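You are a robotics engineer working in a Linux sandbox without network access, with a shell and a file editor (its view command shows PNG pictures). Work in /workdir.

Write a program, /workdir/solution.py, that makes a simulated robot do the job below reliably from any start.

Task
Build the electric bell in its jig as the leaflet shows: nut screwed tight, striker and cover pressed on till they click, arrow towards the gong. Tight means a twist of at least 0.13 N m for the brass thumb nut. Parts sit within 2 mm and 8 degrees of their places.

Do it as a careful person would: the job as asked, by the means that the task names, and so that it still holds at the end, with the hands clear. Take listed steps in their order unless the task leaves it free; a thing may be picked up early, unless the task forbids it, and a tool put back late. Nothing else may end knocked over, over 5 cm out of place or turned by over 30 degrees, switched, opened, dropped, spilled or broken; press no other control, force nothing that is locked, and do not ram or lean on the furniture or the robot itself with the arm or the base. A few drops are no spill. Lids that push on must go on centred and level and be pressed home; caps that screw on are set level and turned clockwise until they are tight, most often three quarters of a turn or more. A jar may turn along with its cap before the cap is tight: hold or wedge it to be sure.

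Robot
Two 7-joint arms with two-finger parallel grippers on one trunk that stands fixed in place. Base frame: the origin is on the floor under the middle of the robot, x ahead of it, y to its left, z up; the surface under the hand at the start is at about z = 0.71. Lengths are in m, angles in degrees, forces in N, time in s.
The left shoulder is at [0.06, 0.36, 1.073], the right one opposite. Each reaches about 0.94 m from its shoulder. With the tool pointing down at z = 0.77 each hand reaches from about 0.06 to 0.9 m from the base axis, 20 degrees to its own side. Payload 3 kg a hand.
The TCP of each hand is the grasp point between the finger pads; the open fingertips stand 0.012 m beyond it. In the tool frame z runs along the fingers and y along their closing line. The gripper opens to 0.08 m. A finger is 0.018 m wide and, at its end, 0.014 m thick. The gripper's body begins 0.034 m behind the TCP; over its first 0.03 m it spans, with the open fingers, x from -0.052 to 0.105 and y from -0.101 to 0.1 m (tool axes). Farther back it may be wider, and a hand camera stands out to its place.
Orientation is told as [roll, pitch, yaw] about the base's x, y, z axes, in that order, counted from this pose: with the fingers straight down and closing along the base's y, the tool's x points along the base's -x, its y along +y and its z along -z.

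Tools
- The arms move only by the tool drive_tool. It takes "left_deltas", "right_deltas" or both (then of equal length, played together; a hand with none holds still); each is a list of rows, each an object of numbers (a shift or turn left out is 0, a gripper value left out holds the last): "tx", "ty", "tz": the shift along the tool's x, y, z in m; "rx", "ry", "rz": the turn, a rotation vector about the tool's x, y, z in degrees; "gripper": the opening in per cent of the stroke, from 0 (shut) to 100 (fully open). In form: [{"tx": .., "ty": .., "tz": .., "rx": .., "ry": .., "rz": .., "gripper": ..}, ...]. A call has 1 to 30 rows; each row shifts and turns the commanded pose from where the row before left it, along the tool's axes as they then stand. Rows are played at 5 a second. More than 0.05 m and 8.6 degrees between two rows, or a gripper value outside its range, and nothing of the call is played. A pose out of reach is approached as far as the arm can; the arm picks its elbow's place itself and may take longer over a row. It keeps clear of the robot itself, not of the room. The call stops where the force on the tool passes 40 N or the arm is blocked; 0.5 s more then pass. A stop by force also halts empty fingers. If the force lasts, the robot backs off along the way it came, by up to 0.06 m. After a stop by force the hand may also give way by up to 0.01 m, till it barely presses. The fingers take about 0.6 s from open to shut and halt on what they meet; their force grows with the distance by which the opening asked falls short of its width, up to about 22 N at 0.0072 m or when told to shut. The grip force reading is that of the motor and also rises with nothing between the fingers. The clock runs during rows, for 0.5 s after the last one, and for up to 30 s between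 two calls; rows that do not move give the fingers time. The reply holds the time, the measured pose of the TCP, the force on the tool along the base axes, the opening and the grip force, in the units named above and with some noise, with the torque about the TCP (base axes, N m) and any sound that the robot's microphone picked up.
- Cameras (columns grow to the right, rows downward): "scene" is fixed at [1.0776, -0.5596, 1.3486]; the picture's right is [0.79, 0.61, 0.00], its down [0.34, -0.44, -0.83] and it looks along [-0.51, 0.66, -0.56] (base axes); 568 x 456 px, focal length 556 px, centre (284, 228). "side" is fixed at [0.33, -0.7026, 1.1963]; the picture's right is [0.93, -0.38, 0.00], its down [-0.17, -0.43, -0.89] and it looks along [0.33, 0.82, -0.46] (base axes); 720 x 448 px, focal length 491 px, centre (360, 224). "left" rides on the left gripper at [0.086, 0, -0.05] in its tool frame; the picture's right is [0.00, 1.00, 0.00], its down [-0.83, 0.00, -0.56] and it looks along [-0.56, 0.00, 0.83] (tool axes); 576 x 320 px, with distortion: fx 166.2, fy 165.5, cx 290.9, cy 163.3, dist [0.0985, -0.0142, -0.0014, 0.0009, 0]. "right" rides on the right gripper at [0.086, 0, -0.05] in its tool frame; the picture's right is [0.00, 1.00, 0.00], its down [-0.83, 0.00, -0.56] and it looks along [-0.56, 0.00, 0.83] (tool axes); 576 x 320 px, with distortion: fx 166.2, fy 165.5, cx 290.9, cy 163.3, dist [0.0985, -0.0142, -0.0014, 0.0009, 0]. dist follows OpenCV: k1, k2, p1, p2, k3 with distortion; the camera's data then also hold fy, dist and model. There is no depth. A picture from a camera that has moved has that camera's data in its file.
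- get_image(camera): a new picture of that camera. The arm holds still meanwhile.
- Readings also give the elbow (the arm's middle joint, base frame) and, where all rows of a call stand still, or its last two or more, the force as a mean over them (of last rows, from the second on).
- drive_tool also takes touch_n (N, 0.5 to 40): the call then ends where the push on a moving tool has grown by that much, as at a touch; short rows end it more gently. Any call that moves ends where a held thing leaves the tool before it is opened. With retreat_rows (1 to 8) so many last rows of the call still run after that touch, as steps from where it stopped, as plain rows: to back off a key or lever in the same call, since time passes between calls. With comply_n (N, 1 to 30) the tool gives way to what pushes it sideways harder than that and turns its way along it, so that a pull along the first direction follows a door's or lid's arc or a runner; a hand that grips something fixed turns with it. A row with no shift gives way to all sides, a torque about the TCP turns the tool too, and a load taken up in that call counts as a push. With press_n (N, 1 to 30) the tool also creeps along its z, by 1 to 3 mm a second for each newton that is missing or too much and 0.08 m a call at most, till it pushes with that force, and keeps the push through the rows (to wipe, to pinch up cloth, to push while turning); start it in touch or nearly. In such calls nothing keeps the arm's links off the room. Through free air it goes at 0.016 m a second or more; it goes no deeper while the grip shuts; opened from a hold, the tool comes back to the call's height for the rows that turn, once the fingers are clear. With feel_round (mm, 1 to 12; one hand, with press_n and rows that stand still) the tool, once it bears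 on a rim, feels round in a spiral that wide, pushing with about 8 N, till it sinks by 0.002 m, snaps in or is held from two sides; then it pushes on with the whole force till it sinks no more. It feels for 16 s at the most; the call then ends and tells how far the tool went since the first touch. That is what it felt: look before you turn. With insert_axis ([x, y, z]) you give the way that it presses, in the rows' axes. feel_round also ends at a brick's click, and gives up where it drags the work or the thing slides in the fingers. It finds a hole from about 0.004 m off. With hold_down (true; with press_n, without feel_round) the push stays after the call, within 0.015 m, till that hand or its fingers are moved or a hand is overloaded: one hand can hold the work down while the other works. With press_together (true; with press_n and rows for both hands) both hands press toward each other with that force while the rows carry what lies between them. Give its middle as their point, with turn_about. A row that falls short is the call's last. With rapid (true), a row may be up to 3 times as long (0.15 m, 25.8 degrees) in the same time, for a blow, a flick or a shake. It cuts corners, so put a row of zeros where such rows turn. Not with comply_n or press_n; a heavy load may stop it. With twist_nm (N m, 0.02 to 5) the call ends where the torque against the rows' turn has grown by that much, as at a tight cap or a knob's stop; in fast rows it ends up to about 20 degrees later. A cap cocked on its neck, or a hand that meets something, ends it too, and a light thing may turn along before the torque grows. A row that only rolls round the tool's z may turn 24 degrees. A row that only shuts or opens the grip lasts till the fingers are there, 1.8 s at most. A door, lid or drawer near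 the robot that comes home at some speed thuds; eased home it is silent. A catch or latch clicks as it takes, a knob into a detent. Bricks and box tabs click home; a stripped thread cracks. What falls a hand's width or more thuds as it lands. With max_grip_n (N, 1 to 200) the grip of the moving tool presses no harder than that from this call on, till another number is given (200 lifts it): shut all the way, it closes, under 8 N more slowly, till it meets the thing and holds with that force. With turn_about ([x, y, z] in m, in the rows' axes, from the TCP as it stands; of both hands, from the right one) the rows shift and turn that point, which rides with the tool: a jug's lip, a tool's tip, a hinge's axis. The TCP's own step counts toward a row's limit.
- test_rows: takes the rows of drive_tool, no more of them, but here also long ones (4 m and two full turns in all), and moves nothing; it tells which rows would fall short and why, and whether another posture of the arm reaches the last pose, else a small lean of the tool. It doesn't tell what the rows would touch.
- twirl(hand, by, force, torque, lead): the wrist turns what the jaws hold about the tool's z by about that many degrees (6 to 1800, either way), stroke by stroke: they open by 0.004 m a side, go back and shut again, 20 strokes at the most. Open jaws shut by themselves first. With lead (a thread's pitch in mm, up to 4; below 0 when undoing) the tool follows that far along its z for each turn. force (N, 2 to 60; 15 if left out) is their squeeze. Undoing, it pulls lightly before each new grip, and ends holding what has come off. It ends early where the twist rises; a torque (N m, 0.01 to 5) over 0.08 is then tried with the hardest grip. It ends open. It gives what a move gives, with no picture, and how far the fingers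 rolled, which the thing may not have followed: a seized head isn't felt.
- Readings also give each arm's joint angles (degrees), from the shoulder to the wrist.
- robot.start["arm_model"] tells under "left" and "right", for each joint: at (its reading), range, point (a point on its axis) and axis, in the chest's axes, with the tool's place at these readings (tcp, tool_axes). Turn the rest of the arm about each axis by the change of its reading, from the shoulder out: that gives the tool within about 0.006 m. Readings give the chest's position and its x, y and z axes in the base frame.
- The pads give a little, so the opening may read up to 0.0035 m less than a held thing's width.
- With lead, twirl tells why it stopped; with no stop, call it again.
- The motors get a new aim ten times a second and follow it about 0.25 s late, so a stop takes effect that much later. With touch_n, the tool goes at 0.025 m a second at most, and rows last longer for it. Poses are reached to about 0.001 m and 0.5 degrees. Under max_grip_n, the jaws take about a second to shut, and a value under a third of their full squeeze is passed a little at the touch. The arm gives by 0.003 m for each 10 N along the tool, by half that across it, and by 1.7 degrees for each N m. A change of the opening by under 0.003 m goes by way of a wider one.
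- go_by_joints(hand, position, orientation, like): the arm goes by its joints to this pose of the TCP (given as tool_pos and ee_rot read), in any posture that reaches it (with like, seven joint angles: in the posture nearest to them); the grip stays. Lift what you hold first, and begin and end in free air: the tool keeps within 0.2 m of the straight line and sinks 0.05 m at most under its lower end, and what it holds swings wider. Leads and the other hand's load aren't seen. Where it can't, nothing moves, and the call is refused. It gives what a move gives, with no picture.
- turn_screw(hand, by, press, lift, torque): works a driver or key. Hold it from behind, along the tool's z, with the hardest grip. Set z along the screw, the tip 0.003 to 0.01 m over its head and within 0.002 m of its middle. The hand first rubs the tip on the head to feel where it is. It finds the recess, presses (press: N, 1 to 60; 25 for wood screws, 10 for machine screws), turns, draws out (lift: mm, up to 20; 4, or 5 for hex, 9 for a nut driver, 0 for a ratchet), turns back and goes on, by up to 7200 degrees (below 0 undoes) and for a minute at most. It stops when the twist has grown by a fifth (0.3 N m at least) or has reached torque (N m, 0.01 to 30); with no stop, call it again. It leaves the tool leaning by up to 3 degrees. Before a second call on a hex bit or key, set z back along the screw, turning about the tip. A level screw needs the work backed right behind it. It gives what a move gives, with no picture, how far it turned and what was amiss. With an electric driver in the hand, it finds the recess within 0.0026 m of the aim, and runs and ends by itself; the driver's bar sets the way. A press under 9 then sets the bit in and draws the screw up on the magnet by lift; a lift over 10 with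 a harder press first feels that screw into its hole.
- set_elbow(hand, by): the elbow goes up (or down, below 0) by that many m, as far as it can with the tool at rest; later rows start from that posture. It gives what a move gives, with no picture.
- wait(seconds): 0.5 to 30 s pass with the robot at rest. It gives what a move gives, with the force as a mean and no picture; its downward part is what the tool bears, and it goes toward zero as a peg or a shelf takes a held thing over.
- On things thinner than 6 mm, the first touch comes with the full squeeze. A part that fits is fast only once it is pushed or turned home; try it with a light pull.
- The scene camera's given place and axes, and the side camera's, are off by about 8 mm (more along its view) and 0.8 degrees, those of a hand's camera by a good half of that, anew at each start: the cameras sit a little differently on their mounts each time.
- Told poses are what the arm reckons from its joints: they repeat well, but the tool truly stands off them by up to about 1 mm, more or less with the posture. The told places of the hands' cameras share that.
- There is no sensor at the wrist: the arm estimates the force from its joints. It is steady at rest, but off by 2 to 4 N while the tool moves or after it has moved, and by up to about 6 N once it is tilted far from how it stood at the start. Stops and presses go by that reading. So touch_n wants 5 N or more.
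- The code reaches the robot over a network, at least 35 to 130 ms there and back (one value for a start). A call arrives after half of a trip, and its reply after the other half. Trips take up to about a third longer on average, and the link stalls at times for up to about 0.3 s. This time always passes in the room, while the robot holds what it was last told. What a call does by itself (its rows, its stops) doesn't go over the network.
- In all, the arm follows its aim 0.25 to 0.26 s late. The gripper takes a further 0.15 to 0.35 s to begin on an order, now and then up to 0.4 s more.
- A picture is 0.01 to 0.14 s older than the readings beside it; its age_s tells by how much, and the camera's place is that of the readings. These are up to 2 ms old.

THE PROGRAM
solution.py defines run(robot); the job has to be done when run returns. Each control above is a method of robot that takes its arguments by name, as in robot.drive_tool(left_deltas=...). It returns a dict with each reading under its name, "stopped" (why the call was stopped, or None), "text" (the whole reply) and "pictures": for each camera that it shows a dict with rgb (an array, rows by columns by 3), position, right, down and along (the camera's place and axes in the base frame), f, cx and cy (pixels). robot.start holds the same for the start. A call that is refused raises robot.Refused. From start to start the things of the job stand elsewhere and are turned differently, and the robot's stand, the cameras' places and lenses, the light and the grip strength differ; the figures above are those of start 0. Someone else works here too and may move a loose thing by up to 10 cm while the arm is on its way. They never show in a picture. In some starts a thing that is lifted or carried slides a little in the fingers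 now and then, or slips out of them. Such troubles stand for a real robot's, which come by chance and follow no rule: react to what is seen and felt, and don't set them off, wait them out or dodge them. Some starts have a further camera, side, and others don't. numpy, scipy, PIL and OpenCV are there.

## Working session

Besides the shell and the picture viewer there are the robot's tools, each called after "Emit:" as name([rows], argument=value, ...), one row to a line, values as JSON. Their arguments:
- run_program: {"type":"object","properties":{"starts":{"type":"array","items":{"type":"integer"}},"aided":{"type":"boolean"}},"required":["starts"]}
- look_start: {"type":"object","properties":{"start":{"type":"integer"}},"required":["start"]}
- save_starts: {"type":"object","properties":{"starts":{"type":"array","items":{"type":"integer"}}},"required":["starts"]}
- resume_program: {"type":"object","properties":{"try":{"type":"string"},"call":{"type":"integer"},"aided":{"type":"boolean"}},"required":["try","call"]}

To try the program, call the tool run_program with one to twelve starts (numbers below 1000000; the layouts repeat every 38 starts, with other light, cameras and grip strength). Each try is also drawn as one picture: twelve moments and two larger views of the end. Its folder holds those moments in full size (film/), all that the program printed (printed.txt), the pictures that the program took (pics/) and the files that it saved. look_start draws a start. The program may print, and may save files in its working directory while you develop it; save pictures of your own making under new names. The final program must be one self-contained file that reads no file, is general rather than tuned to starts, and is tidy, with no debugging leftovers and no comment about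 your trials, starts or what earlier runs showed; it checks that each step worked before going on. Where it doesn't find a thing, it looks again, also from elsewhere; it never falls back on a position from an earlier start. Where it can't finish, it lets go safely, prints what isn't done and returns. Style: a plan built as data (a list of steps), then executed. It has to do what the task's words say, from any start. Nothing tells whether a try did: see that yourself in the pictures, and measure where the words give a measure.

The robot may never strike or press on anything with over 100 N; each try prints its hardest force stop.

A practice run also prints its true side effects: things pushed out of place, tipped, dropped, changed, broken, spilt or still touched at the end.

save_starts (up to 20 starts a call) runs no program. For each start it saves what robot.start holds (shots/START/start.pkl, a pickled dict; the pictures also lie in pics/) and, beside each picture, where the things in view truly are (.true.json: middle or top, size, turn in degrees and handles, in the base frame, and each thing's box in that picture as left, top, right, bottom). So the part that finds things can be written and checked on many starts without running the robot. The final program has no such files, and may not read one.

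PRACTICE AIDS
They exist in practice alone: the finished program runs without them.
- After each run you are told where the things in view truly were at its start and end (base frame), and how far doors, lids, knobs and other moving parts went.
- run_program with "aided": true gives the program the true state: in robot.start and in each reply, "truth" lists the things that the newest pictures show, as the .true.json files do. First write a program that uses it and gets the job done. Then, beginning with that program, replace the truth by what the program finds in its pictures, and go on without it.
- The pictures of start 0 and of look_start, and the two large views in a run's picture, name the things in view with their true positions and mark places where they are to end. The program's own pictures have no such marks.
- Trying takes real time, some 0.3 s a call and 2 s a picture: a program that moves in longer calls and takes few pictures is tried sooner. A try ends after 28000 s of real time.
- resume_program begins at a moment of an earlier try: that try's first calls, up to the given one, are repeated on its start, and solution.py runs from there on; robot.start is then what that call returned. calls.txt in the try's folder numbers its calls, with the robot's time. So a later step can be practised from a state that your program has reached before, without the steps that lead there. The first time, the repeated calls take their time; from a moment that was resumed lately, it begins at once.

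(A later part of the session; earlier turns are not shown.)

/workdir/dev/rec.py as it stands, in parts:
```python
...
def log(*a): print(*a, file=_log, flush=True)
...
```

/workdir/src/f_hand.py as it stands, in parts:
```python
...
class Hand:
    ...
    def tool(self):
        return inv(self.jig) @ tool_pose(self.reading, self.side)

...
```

Emit:
run_program(starts=[1,0], aided=true)

```text
start 1: the program ran to its end; ended at 724 s after 316 calls; force stops 0; side effects: none; picture: runs/014_start1/film.png
truly, at the start (base frame, m): iron yoke middle [0.624, -0.196, 0.73], turned -97.0 degrees; bell coil middle [0.416, -0.065, 0.734], turned -82.0 degrees; bell coil middle [0.557, -0.112, 0.734], turned 73.0 degrees; white gong spacer middle [0.367, -0.114, 0.719], turned -27.0 degrees; chrome gong middle [0.453, -0.285, 0.73], turned -51.0 degrees; brass thumb nut middle [0.4, 0.014, 0.732], turned 24.0 degrees; bell striker middle [0.65, -0.086, 0.716], turned -19.0 degrees; red bell cover middle [0.625, 0.11, 0.741], turned 104.0 degrees; wound coil middle [0.848, 0.174, 0.937], turned -90.0 degrees; wound coil middle [0.848, 0.074, 0.937], turned -90.0 degrees; wound coil middle [0.848, -0.026, 0.937], turned -90.0 degrees; turret clamp lever middle [0.872, 0.27, 0.914], turned to -0.0 degrees (shut 0.0, open 55.0); tape strip end middle [0.831, 0.17, 0.8], turned to -0.0 degrees (shut 0.0, open 110.0); tape strip end middle [0.833, 0.128, 0.8], turned to -0.0 degrees (shut 0.0, open 110.0); black bell base middle [0.485, -0.027, 0.747], turned -90.0 degrees; bell board middle [0.485, -0.027, 0.724], turned -90.0 degrees
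truly, at the end (base frame, m): iron yoke middle [0.485, 0.002, 0.747], turned -90.0 degrees; bell coil middle [0.5, 0.002, 0.75], turned -90.0 degrees; bell coil middle [0.471, 0.002, 0.75], turned 90.0 degrees; white gong spacer middle [0.485, -0.063, 0.742], turned -100.0 degrees; chrome gong middle [0.485, -0.063, 0.744], turned 101.0 degrees; brass thumb nut middle [0.485, -0.062, 0.759], turned -117.0 degrees; bell striker middle [0.485, -0.004, 0.764], turned -90.0 degrees; red bell cover middle [0.485, 0.013, 0.757], turned -90.0 degrees; taped coil middle [0.13, 0.76, 0.757], turned -43.0 degrees; taped coil middle [0.085, 0.755, 0.757], turned 57.0 degrees; bell leaflet middle [0.469, 0.458, 0.843], turned -91.0 degrees; taped coil middle [0.105, 0.795, 0.757], turned -36.0 degrees; taped coil middle [0.04, 0.76, 0.757], turned 18.0 degrees; taped coil middle [-0.01, 0.75, 0.757], turned -80.0 degrees
truly, parts that move: turret clamp lever turns from 0 (shut) to 55 (open) degrees: -0 at the start, -0 to -0 on the way, -0 at the end; tape strip end turns from 0 (shut) to 110 (open) degrees: -0 at the start, -0 to -0 on the way, -0 at the end; tape strip end turns from 0 (shut) to 110 (open) degrees: -0 at the start, -0 to -0 on the way, -0 at the end; tape strip length turns from 0 (shut) to 110 (open) degrees: -0.1 at the start, -0.1 to -0.1 on the way, -0.1 at the end; tape strip length turns from 0 (shut) to 110 (open) degrees: -0 at the start, -0 to -0 on the way, -0 at the end; tape strip length turns from 0 (shut) to 110 (open) degrees: 0.1 at the start, 0.1 to 0.1 on the way, 0.1 at the end; tape strip length turns from 0 (shut) to 110 (open) degrees: -0.1 at the start, -0.1 to -0 on the way, -0.1 at the end; tape strip length turns from 0 (shut) to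 110 (open) degrees: -0.1 at the start, -0.1 to -0.1 on the way, -0.1 at the end
The bell is built.
real 1507 cpu 124 MB 464

start 0: the program ran to its end; ended at 795 s after 335 calls; force stops 0; side effects: none; picture: runs/014_start0/film.png
truly, at the start (base frame, m): iron yoke middle [0.606, 0.086, 0.739], turned -81.0 degrees; bell coil middle [0.438, 0.101, 0.734], turned -102.0 degrees; bell coil middle [0.409, 0.191, 0.723], turned 89.0 degrees; white gong spacer middle [0.529, -0.236, 0.734], turned 45.0 degrees; chrome gong middle [0.436, 0.001, 0.733], turned -83.0 degrees; brass thumb nut middle [0.527, -0.31, 0.717], turned 106.0 degrees; bell striker middle [0.61, 0.176, 0.731], turned -115.0 degrees; red bell cover middle [0.672, -0.232, 0.741], turned 14.0 degrees; wound coil middle [0.898, -0.126, 0.937], turned -90.0 degrees; bell leaflet middle [0.521, 0.454, 0.843], turned -92.0 degrees; wound coil middle [0.898, -0.226, 0.937], turned -90.0 degrees; wound coil middle [0.898, -0.026, 0.937], turned -90.0 degrees; tape strip middle [0.81, -0.129, 0.8], turned -87.0 degrees; tape strip middle [0.809, -0.113, 0.8], turned -87.0 degrees; tape strip middle [0.81, -0.1, 0.8], turned -86.0 degrees; tape strip middle [0.807, -0.085, 0.8], turned -86.0 degrees
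truly, at the end (base frame, m): iron yoke middle [0.534, 0.002, 0.747], turned -90.0 degrees; bell coil middle [0.549, 0.001, 0.75], turned -90.0 degrees; bell coil middle [0.519, 0.001, 0.75], turned 90.0 degrees; white gong spacer middle [0.534, -0.063, 0.742], turned -47.0 degrees; chrome gong middle [0.534, -0.063, 0.744], turned 127.0 degrees; brass thumb nut middle [0.534, -0.063, 0.759], turned -147.0 degrees; bell striker middle [0.608, 0.177, 0.731], turned -115.0 degrees; red bell cover middle [0.672, -0.232, 0.741], turned 14.0 degrees; tape strip middle [0.807, 0.062, 0.8], turned -87.0 degrees; black bell base middle [0.534, -0.027, 0.747], turned -90.0 degrees; tape strip middle [0.808, 0.047, 0.8], turned -87.0 degrees; bell board middle [0.534, -0.027, 0.724], turned -90.0 degrees; tape strip middle [0.806, 0.031, 0.8], turned -87.0 degrees; tape strip middle [0.81, 0.017, 0.8], turned -87.0 degrees; tape strip middle [0.808, 0.003, 0.8], turned -87.0 degrees; brown scrap box middle [0.803, 0.356, 0.78], turned -86.0 degrees
truly, parts that move: tape strip length turns from 0 (shut) to 110 (open) degrees: -0.1 at the start, -0.1 to -0.1 on the way, -0.1 at the end; tape strip length turns from 0 (shut) to 110 (open) degrees: -0.1 at the start, -0.1 to -0.1 on the way, -0.1 at the end; tape strip length turns from 0 (shut) to 110 (open) degrees: -0.1 at the start, -0.1 to -0.1 on the way, -0.1 at the end; tape strip length turns from 0 (shut) to 110 (open) degrees: 0.1 at the start, 0.1 to 0.1 on the way, 0.1 at the end; tape strip length turns from 0 (shut) to 110 (open) degrees: 0.1 at the start, 0.1 to 0.1 on the way, 0.1 at the end
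striker: no clear way for the right hand
striker: no clear way for the right hand
striker: no clear way for the right hand
striker: no clear way for the right hand
striker: no clear way for the right hand
striker: no clear way for the right hand
striker: no clear way for the right hand
striker: no clear way for the right hand
striker: no clear way for the right hand
striker: no clear way for the right hand
striker: no clear way for the right hand
striker: no clear way for the right hand
striker: no clear way for the right hand
striker: no clear way for the right hand
striker: no clear way for the right hand
striker: no clear way for the right hand
striker: no clear way for the right hand
striker: no clear way for the right hand
striker: no clear way for the right hand
striker: no clear way for the right hand
no clear way for the right hand
Not done: striker, cover
real 1997 cpu 437 MB 461
```

```bash
cd /workdir; cat > dev/lg.sh <<'E'
#!/bin/bash
# lg.sh run [from-pattern [to-pattern]] ; B=1 leaves out the calls
f() { if [ -n "$B" ]; then grep -v '^   #'; else cat; fi; }
sed -n "/${2:-.}/,/${3:-ZZZZ}/p" /workdir/runs/$1/log.txt | f | grep -v '^  view\|^left_\|^right_\|^time\|^chest' | sed -E 's/(left|right) joints allow a turn about the tool.s z of: \[[^]]*\]( \| )?//; s/the force on the tool changed by as much as was asked.*/TOUCH/; s/, .insert_axis.: [^]]*]//; s/ +/ /g; s/\[ /[/g' | cut -c1-${W:-230}
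E
B=1 dev/lg.sh 014_start0 | head -150
```

```text
jig 0.6220682263374329 [538. -26. 725.]
calibrated right 0.7409152415364663
calibrated left 0.7094879149046139
 find cover q2.76 seen 25958 [205.4 136.9 17.1] tilt 16 was None False
 find tape q0.19 seen 28461 [136.7 195.9 -11.4] tilt 0 was None False
 find striker q1.05 seen 13707 [-204. 74.3 6.4] tilt 7 was None False
 find gong q1.42 seen 32877 [-28.4 -99.2 8.8] tilt 0 was None False
 find coil q1.77 seen 11205 [-128.2 -97.2 9.9] tilt 0 was None False
 find coil q1.01 seen 5261 [-218.1 -127. -1.3] tilt 90 was None False
 find nut q2.11 seen 3393 [284.2 -7.4 -7.8] tilt 179 was None False
 find spacer q2.16 seen 5372 [209.5 -6. 9.4] tilt 0 was None False
 find yoke q1.44 seen 18139 [-113.6 71.3 14.9] tilt 0 was None False
ADVANCE yoke t56 found (array([-113.6, 71.3, 14.9]), 0)
 move ('build_in', 'yoke', 'left')
 find tape q0.38 seen 2891 [130.6 192. -5.8] tilt 6 was None False
 find yoke q1.46 seen 9393 [-113.4 71. 14.7] tilt 0 was [-113.6 71.3 14.9] False
ADVANCE yoke t91 found (array([-113.4, 71. , 14.7]), 0)
 move ('build_in', 'yoke', 'left')
 grip cost 0.0 pinch 0 turn 180 lean 0 aside 0 gap 14 width 37.0 z [0. 0. -1.]
 find tape q0.78 seen 3117 [84.2 138.3 4.8] tilt 21 was None False
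 last look [0.09 -0.14 0.34] [0.14 0. -0.09]
 in hand [0.73 0.64 0.72 0.67 0.73] [[0.5, -0.0, -0.7, -1.0], [0.8, -0.0, -0.9, -1.2]]
 TRUE slip [0.1 0.1 0.3] fit [0.4 -0. -0.7] tilt 0 mine 0 1
 seat seen off by [-0.22 -0.02 0.57] lean 1.068002536325713
 inserted, left [-0.67 0.82 6.31]
 felt, left [-0.27 -1.98 6.3 ]
 in hand [0.79 0.79 0.76 0.82 0.74] [[0.1, 0.0, -0.2, 0.5], [-1.3, 0.0, 0.3, 1.8]]
 TRUE slip [-0. -0.4 0. ] fit [0.1 0. -0.2] tilt 2 mine 0 1
 seat seen off by [-0.52 -0.96 0.72] lean 0.956532249175433
 inserted, left [0.23 0.54 6.47]
 felt, left [-0.58 0.65 0.47]
ADVANCE yoke t143 found seated (array([-29.8, -0.9, 23.2]), 0)
 seat fit [0.41] [-0.16 0.89 0.23] [0.5 -0.51 0.01] raw [-0.66 -0.2 0.52]
 find tape q0.22 seen 5746 [136.9 199.7 -10.3] tilt 0 was [84.2 138.3 4.8] True
ADVANCE coil t152 found (array([-128.2, -97.2, 9.9]), 0)
 move ('build_in', 'coil', 'left')
 find tape q0.49 seen 3015 [108.1 136.3 2.3] tilt 17 was [84.2 138.3 4.8] True
 find coil q1.68 seen 10397 [-128.1 -98.1 9.7] tilt 0 was [-128.2 -97.2 9.9] False
ADVANCE coil t164 found (array([-128.1, -98.1, 9.7]), 0)
 move ('build_in', 'coil', 'left')
 grip cost 2.7 pinch 0 turn 0 lean -5 aside 0 gap 14 width 23.8 z [0.09 -0.02 -1. ]
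 last look [-0.06 -0.15 0.24] [-0.07 0.05 0.23]
 in hand [1.1 1.19 1.12 1.13 1.03] [[-0.2, 0.0, -0.4, -0.3], [-3.4, 0.0, 2.1, -4.3]]
 find nut q0.72 seen 393 [167.5 187.7 -6.1] tilt 157 was [284.2 -7.4 -7.8] True
 TRUE slip [0. -0.1 0.3] fit [-0.3 0.2 -0.4] tilt 1 mine 0 1
 seat seen off by [-0.26 -0.86 -0.31] lean 4.906787650537734
 inserted, left [-0.3 0.82 12.01]
ADVANCE coil t197 found seated (array([-29.6, 14.2, 25. ]), 0)
 seat fit [0.47 -0.07 0.48 -0. -0.03] [-0.42 0.82 0.85] [0.47 0.71 -0.18] raw [-1.01 -0.41 1.06]
 find tape q0.28 seen 5644 [129.9 189.9 -2.5] tilt 10 was [84.2 138.3 4.8] True
ADVANCE coil t207 found (array([-218.1, -127. , -1.3]), 90)
 move ('shift', 'coil', 'right')
 find coil q1.33 seen 9084 [-217.8 -126.6 -1. ] tilt 90 was [-218.1 -127. -1.3] False
ADVANCE coil t241 found (array([-217.8, -126.6, -1. ]), 90)
 move ('shift', 'coil', 'right')
 grip cost 1.2 pinch 0 turn 225 lean -45 aside 0 gap 14 width 27.7 z [0.01 0.71 -0.71]
 last look [0.01 -0.07 0.05] [0.01 -0.01 -0.06]
 set down at [-140. 10. 11.87] tilt 10.399999999999993
 in hand [0.51 0.73 0.47 0.56 0.53] [[-0.2, -0.0, 0.2, 0.4], [6.2, -0.1, -4.3, -17.3]]
 TRUE slip [0. 0. 0.3] fit [3. -0.1 -4.8] tilt 10 mine 10 7
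ADVANCE coil t280 found (array([-140.1, 12.3, 18.1]), 9)
 move ('build_in', 'coil', 'right')
 find coil q2.17 seen 9466 [-140.3 8.8 10.1] tilt 0 was [-140.1 12.3 18.1] False
ADVANCE coil t290 found (array([-140.3, 8.8, 10.1]), 0)
 move ('build_in', 'coil', 'right')
 grip cost 2.7 pinch 0 turn 0 lean -5 aside 0 gap 14 width 23.8 z [-0.08 -0.04 -1. ]
 last look [0.1 0.26 0.51] [0.15 -0.16 1.45]
 in hand [1.2 1.25 1.13 1.24 1.21] [[0.1, -0.1, -0.4, -1.0], [-2.6, -0.0, 1.0, -1.7]]
 TRUE slip [-0.5 -0.3 0.7] fit [-0.1 -0.2 -0.4] tilt 0 mine 0 1
 seat seen off by [-0.15 -0.91 0.22] lean 4.386489765075333
 inserted, left [0.19 -0.26 12.9 ]
ADVANCE coil t318 found seated (array([-29.4, -15.9, 25.5]), 0)
 seat fit [0.44 -0.02 0.39 -0.03 0.05] [-0.21 -0.1 0.77] [0.32 0.96 0.81] raw [-0.01 -1.05 1.33]
 find tape q0.33 seen 3081 [121.5 127.3 10. ] tilt 28 was [84.2 138.3 4.8] True
ADVANCE spacer t328 found (array([209.5, -6. , 9.4]), 0)
 move ('build_in', 'spacer', 'right')
 find tape q0.37 seen 3560 [127.8 216.9 10.9] tilt 31 was [84.2 138.3 4.8] True
 find spacer q2.17 seen 4230 [209. -6.7 9.4] tilt 0 was [209.5 -6. 9.4] False
ADVANCE spacer t343 found (array([209. , -6.7, 9.4]), 0)
 move ('build_in', 'spacer', 'right')
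 grip cost 0.1 pinch 0 turn 0 lean 0 aside 0 gap 14 width 17.8 z [-0. -0. -1.]
 find tape q0.99 seen 1021 [131. 192. 11.1] tilt 29 was [84.2 138.3 4.8] True
 last look [-0.07 -0.12 0.56] [0.02 0.01 -0.36]
 in hand [0.62 0.57 0.57 0.67 0.69] [[-0.4, -0.0, -0.2, -2.3], [-0.1, -0.0, -0.7, 0.6]]
 TRUE slip [-0.3 -0.4 -0.1] fit [-0.6 -0. -0.2] tilt 0 mine 0 2
 seat seen off by [-0.25 -0.94 0.57] lean 2.0928239407335916
 inserted, left [0.14 0. 0.49]
ADVANCE spacer t381 found seated (array([35.8, -0.9, 17.6]), 0)
 seat fit [0.95] [0.52 0.37 0.59] [-0.66 0.84 0.05] raw [0.48 -0.68 1.1 ]
 find tape q0.90 seen 1604 [166.2 157.4 38. ] tilt 32 was [131. 192. 11.1] True
ADVANCE gong t389 found (array([-28.4, -99.2, 8.8]), 0)
 move ('build_in', 'gong', 'right')
 find gong q1.53 seen 17924 [-28. -100. 9.] tilt 0 was [-28.4 -99.2 8.8] False
ADVANCE gong t403 found (array([-28., -100., 9.]), 0)
 move ('build_in', 'gong', 'right')
 grip cost 2.8 pinch 0 turn 315 lean 0 aside 0 gap 14 width 57.6 z [0. 0. -1.]
 last look [0.11 -0.03 0.05] [0.21 -0.28 0.16]
 in hand [0.61 0.61 0.5 0.65 0.46] [[0.2, -0.0, -0.5, -0.0], [-1.7, -0.1, 1.6, 1.2]]
 TRUE slip [-0.5 0.1 0.1] fit [0.2 0. -0.5] tilt 0 mine 0 0
 seat seen off by [-0.73 -0.37 -0.36] lean 0.38283810912586347
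 inserted, left [0.16 0.25 1.86]
ADVANCE gong t436 found seated (array([35.3, -0.3, 18.7]), 0)
 seat fit [0.83] [0.45 0.27 -0.29] [-0.85 -1.48 0.41] raw [0.33 -0.64 0.15]
 find tape q0.22 seen 7406 [135.6 196.6 -8.2] tilt 3 was [166.2 157.4 38. ] True
ADVANCE nut t444 found (array([284.2, -7.4, -7.8]), 180)
 move ('shift', 'nut', 'right')
 find tape q0.44 seen 2648 [179.7 169.5 41.3] tilt 20 was [166.2 157.4 38. ] True
 find nut q2.24 seen 4111 [283.6 -7.4 -7.7] tilt 179 was [284.2 -7.4 -7.8] False
ADVANCE nut t462 found (array([283.6, -7.4, -7.7]), 180)
 move ('shift', 'nut', 'right')
 grip cost 4.5 pinch 0 turn 255 lean -130 aside -3 gap 14 width 20.0 z [-0.7 -0.31 -0.64]
 last look [0.03 -0.15 0.41] [-0.05 0.04 0. ]
 set down at [150. -50. 10.54] tilt 98.4
 in hand [1.24 1.27 1.19 1.15 1.23] [[0.2, -0.1, -0.0, -1.7], [-1.9, -0.2, 0.9, 1.1]]
 TRUE slip [-0.1 -0.3 0.6] fit [-0.1 -0.1 -0.1] tilt 98 mine 98 97
ADVANCE nut t507 found (array([150.4, -49.7, 11. ]), 98)
 move ('shift', 'nut', 'left')
 find tape q0.35 seen 3244 [170.2 155. 41.2] tilt 18 was [166.2 157.4 38. ] True
 find nut q2.03 seen 4100 [154.8 -49.3 9.8] tilt 89 was [150.4 -49.7 11. ] False
ADVANCE nut t534 found (array([154.8, -49.3, 9.8]), 89)
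 move ('shift', 'nut', 'left')
 grip cost 6.0 pinch 0 turn 0 lean 70 aside 0 gap 14 width 20.0 z [0.2 0.29 -0.94]
 find tape q0.58 seen 2175 [36.6 202.9 0.9] tilt 14 was [166.2 157.4 38. ] True
 last look [-0.1 0.01 -0.16] [0.01 -0.01 0.56]
 set down at [140. -40. 10.76] tilt 27.999999999999996
 in hand [1.29 1.58 1.66 1.67 1.67] [[-0.3, -0.1, 0.2, 1.7], [-8.6, 0.0, 4.9, 9.0]]
 TRUE slip [0.2 0.3 -0.9] fit [-7.2 0. 4.8] tilt 28 mine 28 19
ADVANCE nut t567 found (array([139.4, -41.1, 7. ]), 28)
 move ('build_in', 'nut', 'left')
 find tape q0.19 seen 6649 [131.2 196.3 -9.7] tilt 2 was [166.2 157.4 38. ] True
 find nut q2.20 seen 4512 [136.4 -36.6 7. ] tilt 0 was [139.4 -41.1 7. ] False
ADVANCE nut t577 found (array([136.4, -36.6, 7. ]), 0)
 move ('build_in', 'nut', 'left')
 grip cost 1.9 pinch 0 turn 225 lean 0 aside 0 gap 14 width 20.0 z [-0. -0. -1.]
 find tape q0.70 seen 4331 [131.4 77.6 21. ] tilt 25 was [166.2 157.4 38. ] True
 last look [0.04 0.09 0.17] [-0.06 0.08 0.17]
 in hand [1.2 1.31 1.34 1.31 1.33] [[-0.5, 0.1, 0.1, 1.2], [-4.3, 0.0, 4.6, -20.5]]
 find tape q0.47 seen 3818 [97.7 104.2 9.7] tilt 27 was [131.4 77.6 21. ] True
 TRUE slip [0.5 -0.2 -0.3] fit [-0.3 0.1 0.1] tilt 0 mine 0 1
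 seat seen off by [-0.22 -1.02 0.33] lean 1.2591995635533542
 inserted, left [0.09 0.4 6.27]
ADVANCE nut t765 found seated (array([35.8, -1. , 34.7]), 0)
 seat fit [1.31 1.29 1.34 1.09 1.07] [-0.06 -0.1 -0.76] [-1.04 1.25 0.34] raw [-0.3 -0.92 -0.58]
 find tape q0.41 seen 6872 [137.3 196.1 -11.4] tilt 1 was [131.4 77.6 21. ] True
ADVANCE striker t774 found (array([-204. , 74.3, 6.4]), 7)
 move ('shift', 'striker', 'right')
 find striker q1.55 seen 8409 [-204. 73.1 6.8] tilt 8 was [-204. 74.3 6.4] False
ADVANCE striker t794 found (array([-204. , 73.1, 6.8]), 9)
 move ('shift', 'striker', 'right')
 grip cost 0.6 pinch 0 turn 180 lean -25 aside 0 gap 14 width 31.8 z [-0.25 0.14 -0.96]
```

```bash
cd /workdir; W=260 dev/lg.sh 014_start0 'ADVANCE striker t794' | head -30; W=260 dev/lg.sh 014_start0 'left .0.09 0.4\|left .0.09  *0.4\|6.27' 'ADVANCE nut t765' | sed -n '1,12p;32,80p'
```

```text
ADVANCE striker t794 found (array([-204. , 73.1, 6.8]), 9)
 move ('shift', 'striker', 'right')
 grip cost 0.6 pinch 0 turn 180 lean -25 aside 0 gap 14 width 31.8 z [-0.25 0.14 -0.96]
SETBACK no clear way for the right hand
ADVANCE striker t794 found (array([-204. , 73.1, 6.8]), 9)
 move ('shift', 'striker', 'right')
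ADVANCE striker t794 found (array([-204. , 73.1, 6.8]), 9)
 move ('shift', 'striker', 'right')
 grip cost 0.7 pinch 0 turn 0 lean 30 aside 0 gap 14 width 31.8 z [-0.32 0.17 -0.93]
SETBACK no clear way for the right hand
ADVANCE striker t794 found (array([-204. , 73.1, 6.8]), 9)
 move ('shift', 'striker', 'right')
ADVANCE striker t794 found (array([-204. , 73.1, 6.8]), 9)
 move ('shift', 'striker', 'right')
 grip cost 1.6 pinch 2 turn 180 lean -20 aside 0 gap 14 width 42.0 z [-0.17 0.1 -0.98]
SETBACK no clear way for the right hand
ADVANCE striker t794 found (array([-204. , 73.1, 6.8]), 9)
 move ('shift', 'striker', 'right')
ADVANCE striker t794 found (array([-204. , 73.1, 6.8]), 9)
 move ('shift', 'striker', 'right')
 grip cost 1.7 pinch 2 turn 0 lean 30 aside 0 gap 14 width 42.0 z [-0.32 0.17 -0.93]
SETBACK no clear way for the right hand
ADVANCE striker t794 found (array([-204. , 73.1, 6.8]), 9)
 move ('shift', 'striker', 'right')
ADVANCE striker t794 found (array([-204. , 73.1, 6.8]), 9)
 move ('shift', 'striker', 'right')
 grip cost 3.1 pinch 0 turn 180 lean -25 aside 0 gap 14 width 31.8 z [-0.25 0.14 -0.96]
SETBACK no clear way for the right hand
ADVANCE striker t794 found (array([-204. , 73.1, 6.8]), 9)
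 move ('shift', 'striker', 'right')
 inserted, left [0.09 0.4 6.27]
 #269 t610 l drive n1 g0 -> [36. -0.57 48.26] F[-0. 0. -1.] w18.9 gf22 
 #270 t616 l drive n29 g- -> [35.5 -1.37 47.26] F[-0. 2. -0.] w18.9 gf22 
 #271 t617 l drive n1 g28 -> [35.5 -1.47 47.26] F[-1. 1. -0.] w27.9 gf0 
 #272 t618 l drive n1 g- -> [36.2 -0.97 47.36] F[-1. 1. -1.] w27.9 gf0 
 #273 t621 l drive n11 g- -> [35.7 -0.97 47.66] F[1. -1. -1.] w27.9 gf0 
 #274 t622 l drive n1 g0 -> [36.2 -1.57 47.76] F[1. -1. -1.] w19.2 gf22 
 #275 t629 l drive n30 g- -> [36.5 -0.97 46.96] F[-0. -1. -1.] w19.2 gf22 
 #276 t630 l drive n1 g- -> [36.5 -1.17 46.96] F[0. 1. -1.] w19.2 gf22 
 #277 t631 l drive n1 g28 -> [36.5 -1.17 46.96] F[-0. 0. -1.] w28.2 gf0 
 #278 t632 l drive n1 g- -> [36.5 -1.27 47.96] F[0. 0. -2.] w28.2 gf0 
 #279 t634 l drive n11 g- -> [36.4 -1.17 47.96] F[1. -1. -1.] w28.2 gf0 
 #299 t683 l drive n30 g- -> [36. -1.26 44.46] F[-1. 2. 2.] w19.2 gf22 
 #300 t684 l drive n1 g- -> [36. -1.26 44.36] F[-1. 1. 2.] w19.2 gf22 
 #301 t685 l drive n1 g28 -> [36. -1.36 43.16] F[-0. 0. -0.] w28.2 gf0 
 #302 t686 l drive n1 g- -> [35.8 -1.26 44.76] F[-0. 0. -1.] w28.2 gf0 
 #303 t689 l drive n11 g- -> [35.9 -0.86 45.26] F[-0. 1. -1.] w28.2 gf0 
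 #304 t690 l drive n1 g0 -> [35.8 -0.76 45.26] F[-0. 0. -1.] w19.2 gf22 
 #305 t696 l drive n30 g- -> [35.7 -1.36 44.56] F[0. 0. 2.] w19.2 gf22 
 #306 t697 l drive n1 g- -> [35.8 -0.86 44.56] F[-5. 3. 7.] w19.2 gf22 
 #307 t699 l drive n1 g28 -> [35.7 -0.96 44.46] F[-1. -0. -1.] w28.2 gf0 
 #308 t700 l drive n1 g- -> [36.1 -1.05 40.26] F[-1. -1. -1.] w28.2 gf0 
 #309 t702 l drive n11 g- -> [35.7 -0.15 40.16] F[1. -0. 0.] w28.2 gf0 
 #310 t704 l drive n1 g0 -> [35.9 -0.55 40.46] F[0. 0. 0.] w19.2 gf22 
 #311 t710 l drive n30 g- -> [36. -0.65 39.96] F[1. 1. 1.] w19.2 gf22 
 #312 t711 l drive n1 g- -> [36. -0.65 39.96] F[2. 0. 3.] w19.2 gf22 
 #313 t712 l drive n1 g28 -> [36.2 -0.95 39.76] F[1. -0. 3.] w28.5 gf0 
 #314 t713 l drive n2 g- -> [35.9 -1.26 43.26] F[1. -0. -0.] w28.2 gf0 
 #315 t716 l drive n11 g- -> [36.4 -1.16 43.56] F[0. -1. -0.] w28.2 gf0 
 #316 t717 l drive n1 g0 -> [36.1 -0.86 43.56] F[-0. 0. -0.] w18.9 gf22 
 #317 t718 l drive n4 g- -> [36. -0.96 43.46] F[-1. -2. 2.] w18.9 gf22 
 #318 t720 l drive n1 g28 -> [35.9 -1.36 42.36] F[-0. -2. -1.] w27.9 gf0 
 #319 t721 l drive n1 g- -> [35.9 -1.06 43.26] F[-1. -2. -1.] w27.9 gf0 
 #320 t722 l drive n4 g- -> [36.3 -1.06 43.46] F[1. -1. -0.] w27.9 gf0 
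 #321 t748 l twirl n0 g- {'by': 240, 'force': 60, 'torque': 0.18, 'lead': 1} -> [35.2 -0.86 43.26] F[2. -1. -1.] w30.0 gf0 fingers rolled: 183.0 | strokes: 4 | stopped: the twist at the wrist rose to the torque asked for
 #322 t749 l drive n1 g- -> [35.9 -1.66 43.06] F[2. -0. -1.] w30.0 gf0 
 #323 t763 l twirl n0 g- {'by': 240, 'force': 60, 'torque': 0.18, 'lead': 1} -> [37.1 -0.96 43.06] F[0. 0. 0.] w30.0 gf0 fingers rolled: 32.0 | strokes: 2 | stopped: the twist at the wrist rose to the torque asked for
 #324 t764 l drive n1 g- -> [35.3 -0.86 43.16] F[0. -1. 0.] w30.0 gf0 
 #325 t766 l drive n6 g- -> [35.31 -0.95 88.16] F[-0. -1. -1.] w30.0 gf0 
ADVANCE nut t765 found seated (array([35.8, -1. , 34.7]), 0)
```

```bash
cd /workdir; B=1 dev/lg.sh 014_start1 | grep -v 'find tape\|^ move\|last look\|ADVANCE' | head -90;  W=260 dev/lg.sh 014_start1 'twirl' | grep 'twirl'
```

```text
jig 0.4759967625141144 [478. -22. 725.]
calibrated right 0.7304687199801213
calibrated left 0.7444091108634789
 find cover q2.57 seen 26995 [-137.4 140.5 17.2] tilt 13 was None False
 find striker q1.67 seen 19093 [59.1 165.6 -8.3] tilt 8 was None False
 find gong q1.06 seen 11296 [258.5 -33. 6. ] tilt 26 was None False
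 find coil q1.97 seen 22968 [85.2 72.2 10.3] tilt 0 was None False
 find coil q1.84 seen 19219 [38.1 -69.3 10.1] tilt 0 was None False
 find nut q1.49 seen 9347 [-41.1 -85.3 7.4] tilt 0 was None False
 find spacer q1.74 seen 6583 [87.3 -118.3 -5.5] tilt 0 was None False
 find yoke q0.97 seen 8153 [168.7 139.4 5.7] tilt 13 was None False
 find yoke q0.93 seen 9210 [168.1 139. 5.4] tilt 13 was [168.7 139.4 5.7] False
 grip cost 1.2 pinch 0 turn 180 lean -5 aside 0 gap 8 width 37.0 z [0.08 0.22 -0.97]
 find striker q2.13 seen 1336 [57.7 164.5 -3.9] tilt 179 was [59.1 165.6 -8.3] True
 in hand [0.52 0.49 0.43 0.48 0.53] [[-0.4, 0.0, -0.6, 1.4], [-6.7, -0.1, 1.8, 7.5]]
 TRUE slip [-0.1 0.4 -0. ] fit [-0.2 -0. -0.6] tilt 1 mine 0 1
 seat seen off by [-0.06 -0.16 0.84] lean 6.447157776898921
 inserted, left [-0.64 0.28 6.43]
 felt, left [0.46 0.8 0.53]
 seat fit [0.54] [0.28 0.89 0.64] [0.09 0.56 -0.11] raw [0.2 0.63 1.03]
 find coil q1.78 seen 10590 [38. -69.3 9.9] tilt 0 was [38.1 -69.3 10.1] False
 grip cost 2.7 pinch 0 turn 0 lean -5 aside 0 gap 14 width 23.8 z [0.09 0.01 -1. ]
 in hand [1.06 1.06 1.09 1. 1.12] [[0.3, 0.0, -0.6, -0.5], [-1.5, 0.1, 0.3, -0.8]]
 TRUE slip [0.3 -0.2 0.3] fit [0.2 -0. -0.6] tilt 1 mine 0 1
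 seat seen off by [-0.23 -0.04 0.54] lean 4.279870331237157
 inserted, left [0.3 -0.07 11.66]
 seat fit [0.45 -0. 0.45 0.05 0.01] [-0.01 0.05 0.82] [0.09 0.95 -0.42] raw [-0. -0.05 1.67]
 find coil q2.09 seen 10520 [85.1 71.8 10. ] tilt 0 was [85.2 72.2 10.3] False
 grip cost 2.7 pinch 0 turn 0 lean -5 aside 0 gap 14 width 23.8 z [0.08 -0.03 -1. ]
 in hand [1.08 1.06 1.06 0.88 0.88] [[0.4, 0.0, -0.5, -0.4], [0.8, 0.0, -0.7, -0.3]]
 TRUE slip [0.4 0.6 -0.3] fit [0.3 0.1 -0.5] tilt 0 mine 0 1
 seat seen off by [-0.32 -0.17 0.79] lean 4.2389653266897085
 inserted, left [-0.49 0.24 11.63]
 seat fit [0.37 -0.1 0.39 -0.09 -0.1 ] [0.33 0.73 0.63] [0.74 1.15 0.69] raw [0.5 0.64 1.27]
 find spacer q1.75 seen 4240 [86.9 -118.1 -5.7] tilt 0 was [87.3 -118.3 -5.5] False
 grip cost 0.1 pinch 0 turn 240 lean 0 aside 0 gap 14 width 17.8 z [-0. -0. -1.]
 in hand [1.32 1.41 1.41 1.44 1.24] [[-0.4, 0.1, -0.5, -2.7], [-1.4, 0.1, -0.1, -2.9]]
 TRUE slip [-0.2 0.4 0.1] fit [-0.6 0.1 -0.5] tilt 3 mine 0 3
 seat seen off by [0.03 -0.14 0.43] lean 2.887841228266226
 inserted, left [0.69 0.68 0.24]
 seat fit [0.78] [0.47 0.6 0.66] [0.56 -0.36 -0.62] raw [0.3 0.58 1.06]
 find gong q1.62 seen 16971 [258.3 -32.7 6. ] tilt 26 was [258.5 -33. 6. ] False
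 grip cost 3.1 pinch 0 turn 135 lean 0 aside -6 gap 14 width 57.6 z [-0.45 -0. -0.89]
 in hand [0.64 0.65 0.62 0.49 0.51] [[0.2, -0.0, -0.2, 0.1], [0.2, -0.0, -0.3, 0.1]]
 TRUE slip [-0.1 0.3 1. ] fit [0.2 -0.1 -0.2] tilt 0 mine 0 1
 seat seen off by [-0.19 0.26 0.65] lean 0.5739218925332551
 inserted, left [-0.08 0.23 0.88]
 seat fit [0.98] [-0.13 -0.13 -0.92] [-0.76 0.19 0.18] raw [-0.1 0.01 -0.53]
 find nut q1.73 seen 4479 [-41.2 -84.4 7. ] tilt 0 was [-41.1 -85.3 7.4] False
 grip cost 1.9 pinch 0 turn 210 lean 0 aside 0 gap 14 width 20.0 z [0. -0. -1.]
 in hand [1.21 1.28 1.29 1.28 1.23] [[-0.7, 0.2, 0.1, 1.1], [-6.5, 0.0, 3.6, -0.2]]
 TRUE slip [0.6 -0. 0. ] fit [-0.6 0.2 0.1] tilt 1 mine 0 1
 seat seen off by [0.12 -0.07 0.78] lean 1.087224075720823
 inserted, left [-0.23 0.41 5.47]
 seat fit [1.45 1.44 1.42 1.2 1.17] [0.03 0.01 0.78] [-1.56 0.06 0.19] raw [-0.24 0.02 1.09]
 find striker q1.78 seen 16596 [59.2 165.2 -8.1] tilt 8 was [57.7 164.5 -3.9] False
 grip cost 0.3 pinch 0 turn 180 lean 0 aside 0 gap 14 width 31.8 z [0.05 0.14 -0.99]
 in hand [1.16 1.15 1.12 1.2 1.18] [[0.2, -0.1, -0.7, -1.3], [0.6, -0.1, -0.9, -4.1]]
 TRUE slip [-0.6 0.7 -0.1] fit [-0.2 0.1 0.1] tilt 1 mine 0 1
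 seat seen off by [0.08 0.26 0.74] lean 1.4658159746054071
 inserted, left [0.02 -0.53 0.69]
 pressed 20 [-0.29 0.22 0.86] clicks 1
 seat fit [0.54] [-0.39 0.26 0.85] [0.07 0.64 -0.15] raw [-0.28 0.27 1.13]
 find cover q2.82 seen 24971 [-136.9 140.9 17. ] tilt 13 was [-137.4 140.5 17.2] False
 grip cost 1.4 pinch 0 turn 90 lean 10 aside 0 gap 14 width 57.8 z [0.01 -0.05 -1. ]
 in hand [2.5 2.5 2.26 2.5 2.36] [[0.2, 0.1, 0.0, 0.1], [0.2, 0.1, 0.0, 0.1]]
 TRUE slip [0.2 0.2 1. ] fit [0.2 -0. 0. ] tilt 0 mine 0 0
 seat seen off by [0.15 0.15 0.38] lean 9.86103199576567
 inserted, left [-0.35 0.17 1.11]
 pressed 20 [-0.67 0.49 0.62] clicks 1
 seat fit [2.22 0.67 2.21] [-0.28 0.19 1.15] [0.13 0.13 0.31] raw [0.02 0.52 1.33]
 #238 t553 r twirl n0 g- {'by': 240, 'force': 60, 'torque': 0.18, 'lead': 1} -> [36.64 0.17 43.82] F[-0. -1. -2.] w30.9 gf0 fingers rolled: 194.0 | strokes: 4 | stopped: the twist at the wrist rose to the torque asked for
 #240 t566 r twirl n0 g- {'by': 240, 'force': 60, 'torque': 0.18, 'lead': 1} -> [35.94 -0.23 43.52] F[-3. -1. -3.] w29.7 gf0 fingers rolled: 2.0 | strokes: 2 | stopped: the twist at the wrist rose to the torque asked for
```

```bash
cd /workdir && wc -l src/*.py && ls dev runs
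```

```text
   221 src/a_geo.py
    74 src/b_kit.py
    68 src/c_kin.py
   185 src/d_view.py
    70 src/e_map.py
   187 src/f_hand.py
   280 src/g_find.py
   280 src/h_grip.py
   198 src/i_bench.py
   350 src/j_job.py
  1913 total
dev:
boot.py
both.sh
build.sh
cal21.pkl
camvar.py
col.pkl
data.py
ed.py
f_base.py
f_coil.py
f_rest.py
gt.pkl
lg.sh
lib.py
mkgt.py
mont.py
old
pfit.py
rec.py
t10.py
t11.py
t12.py
t13.py
t14.py
t15.py
t16.py
t17.py
t18.py
t19.py
t20.py
t21.py
t22.py
t23.py
t24.py
t25.py
t26.py
t27.py
t28.py
t29.py
t30.py
t31.py
t32.py
t33.py
t34.py
t5.py
t6.py
t7.py
t8.py
t9.py
truth.py
wrap.py
x3.py
x4.py
x5.py
x6.py
xlib.py

runs:
002_start1
004_start0
005_start2
006_start21
007_start0
008_start0
009_start13
009_start5
009_start6
009_start8
010_start0
010_start11
010_start14
010_start17
010_start18
010_start19
010_start25
010_start29
010_start33
010_start37
010_start7
010_start9
011_start1
011_start2
011_start29
012_start29
013_start1
014_start0
014_start1
```

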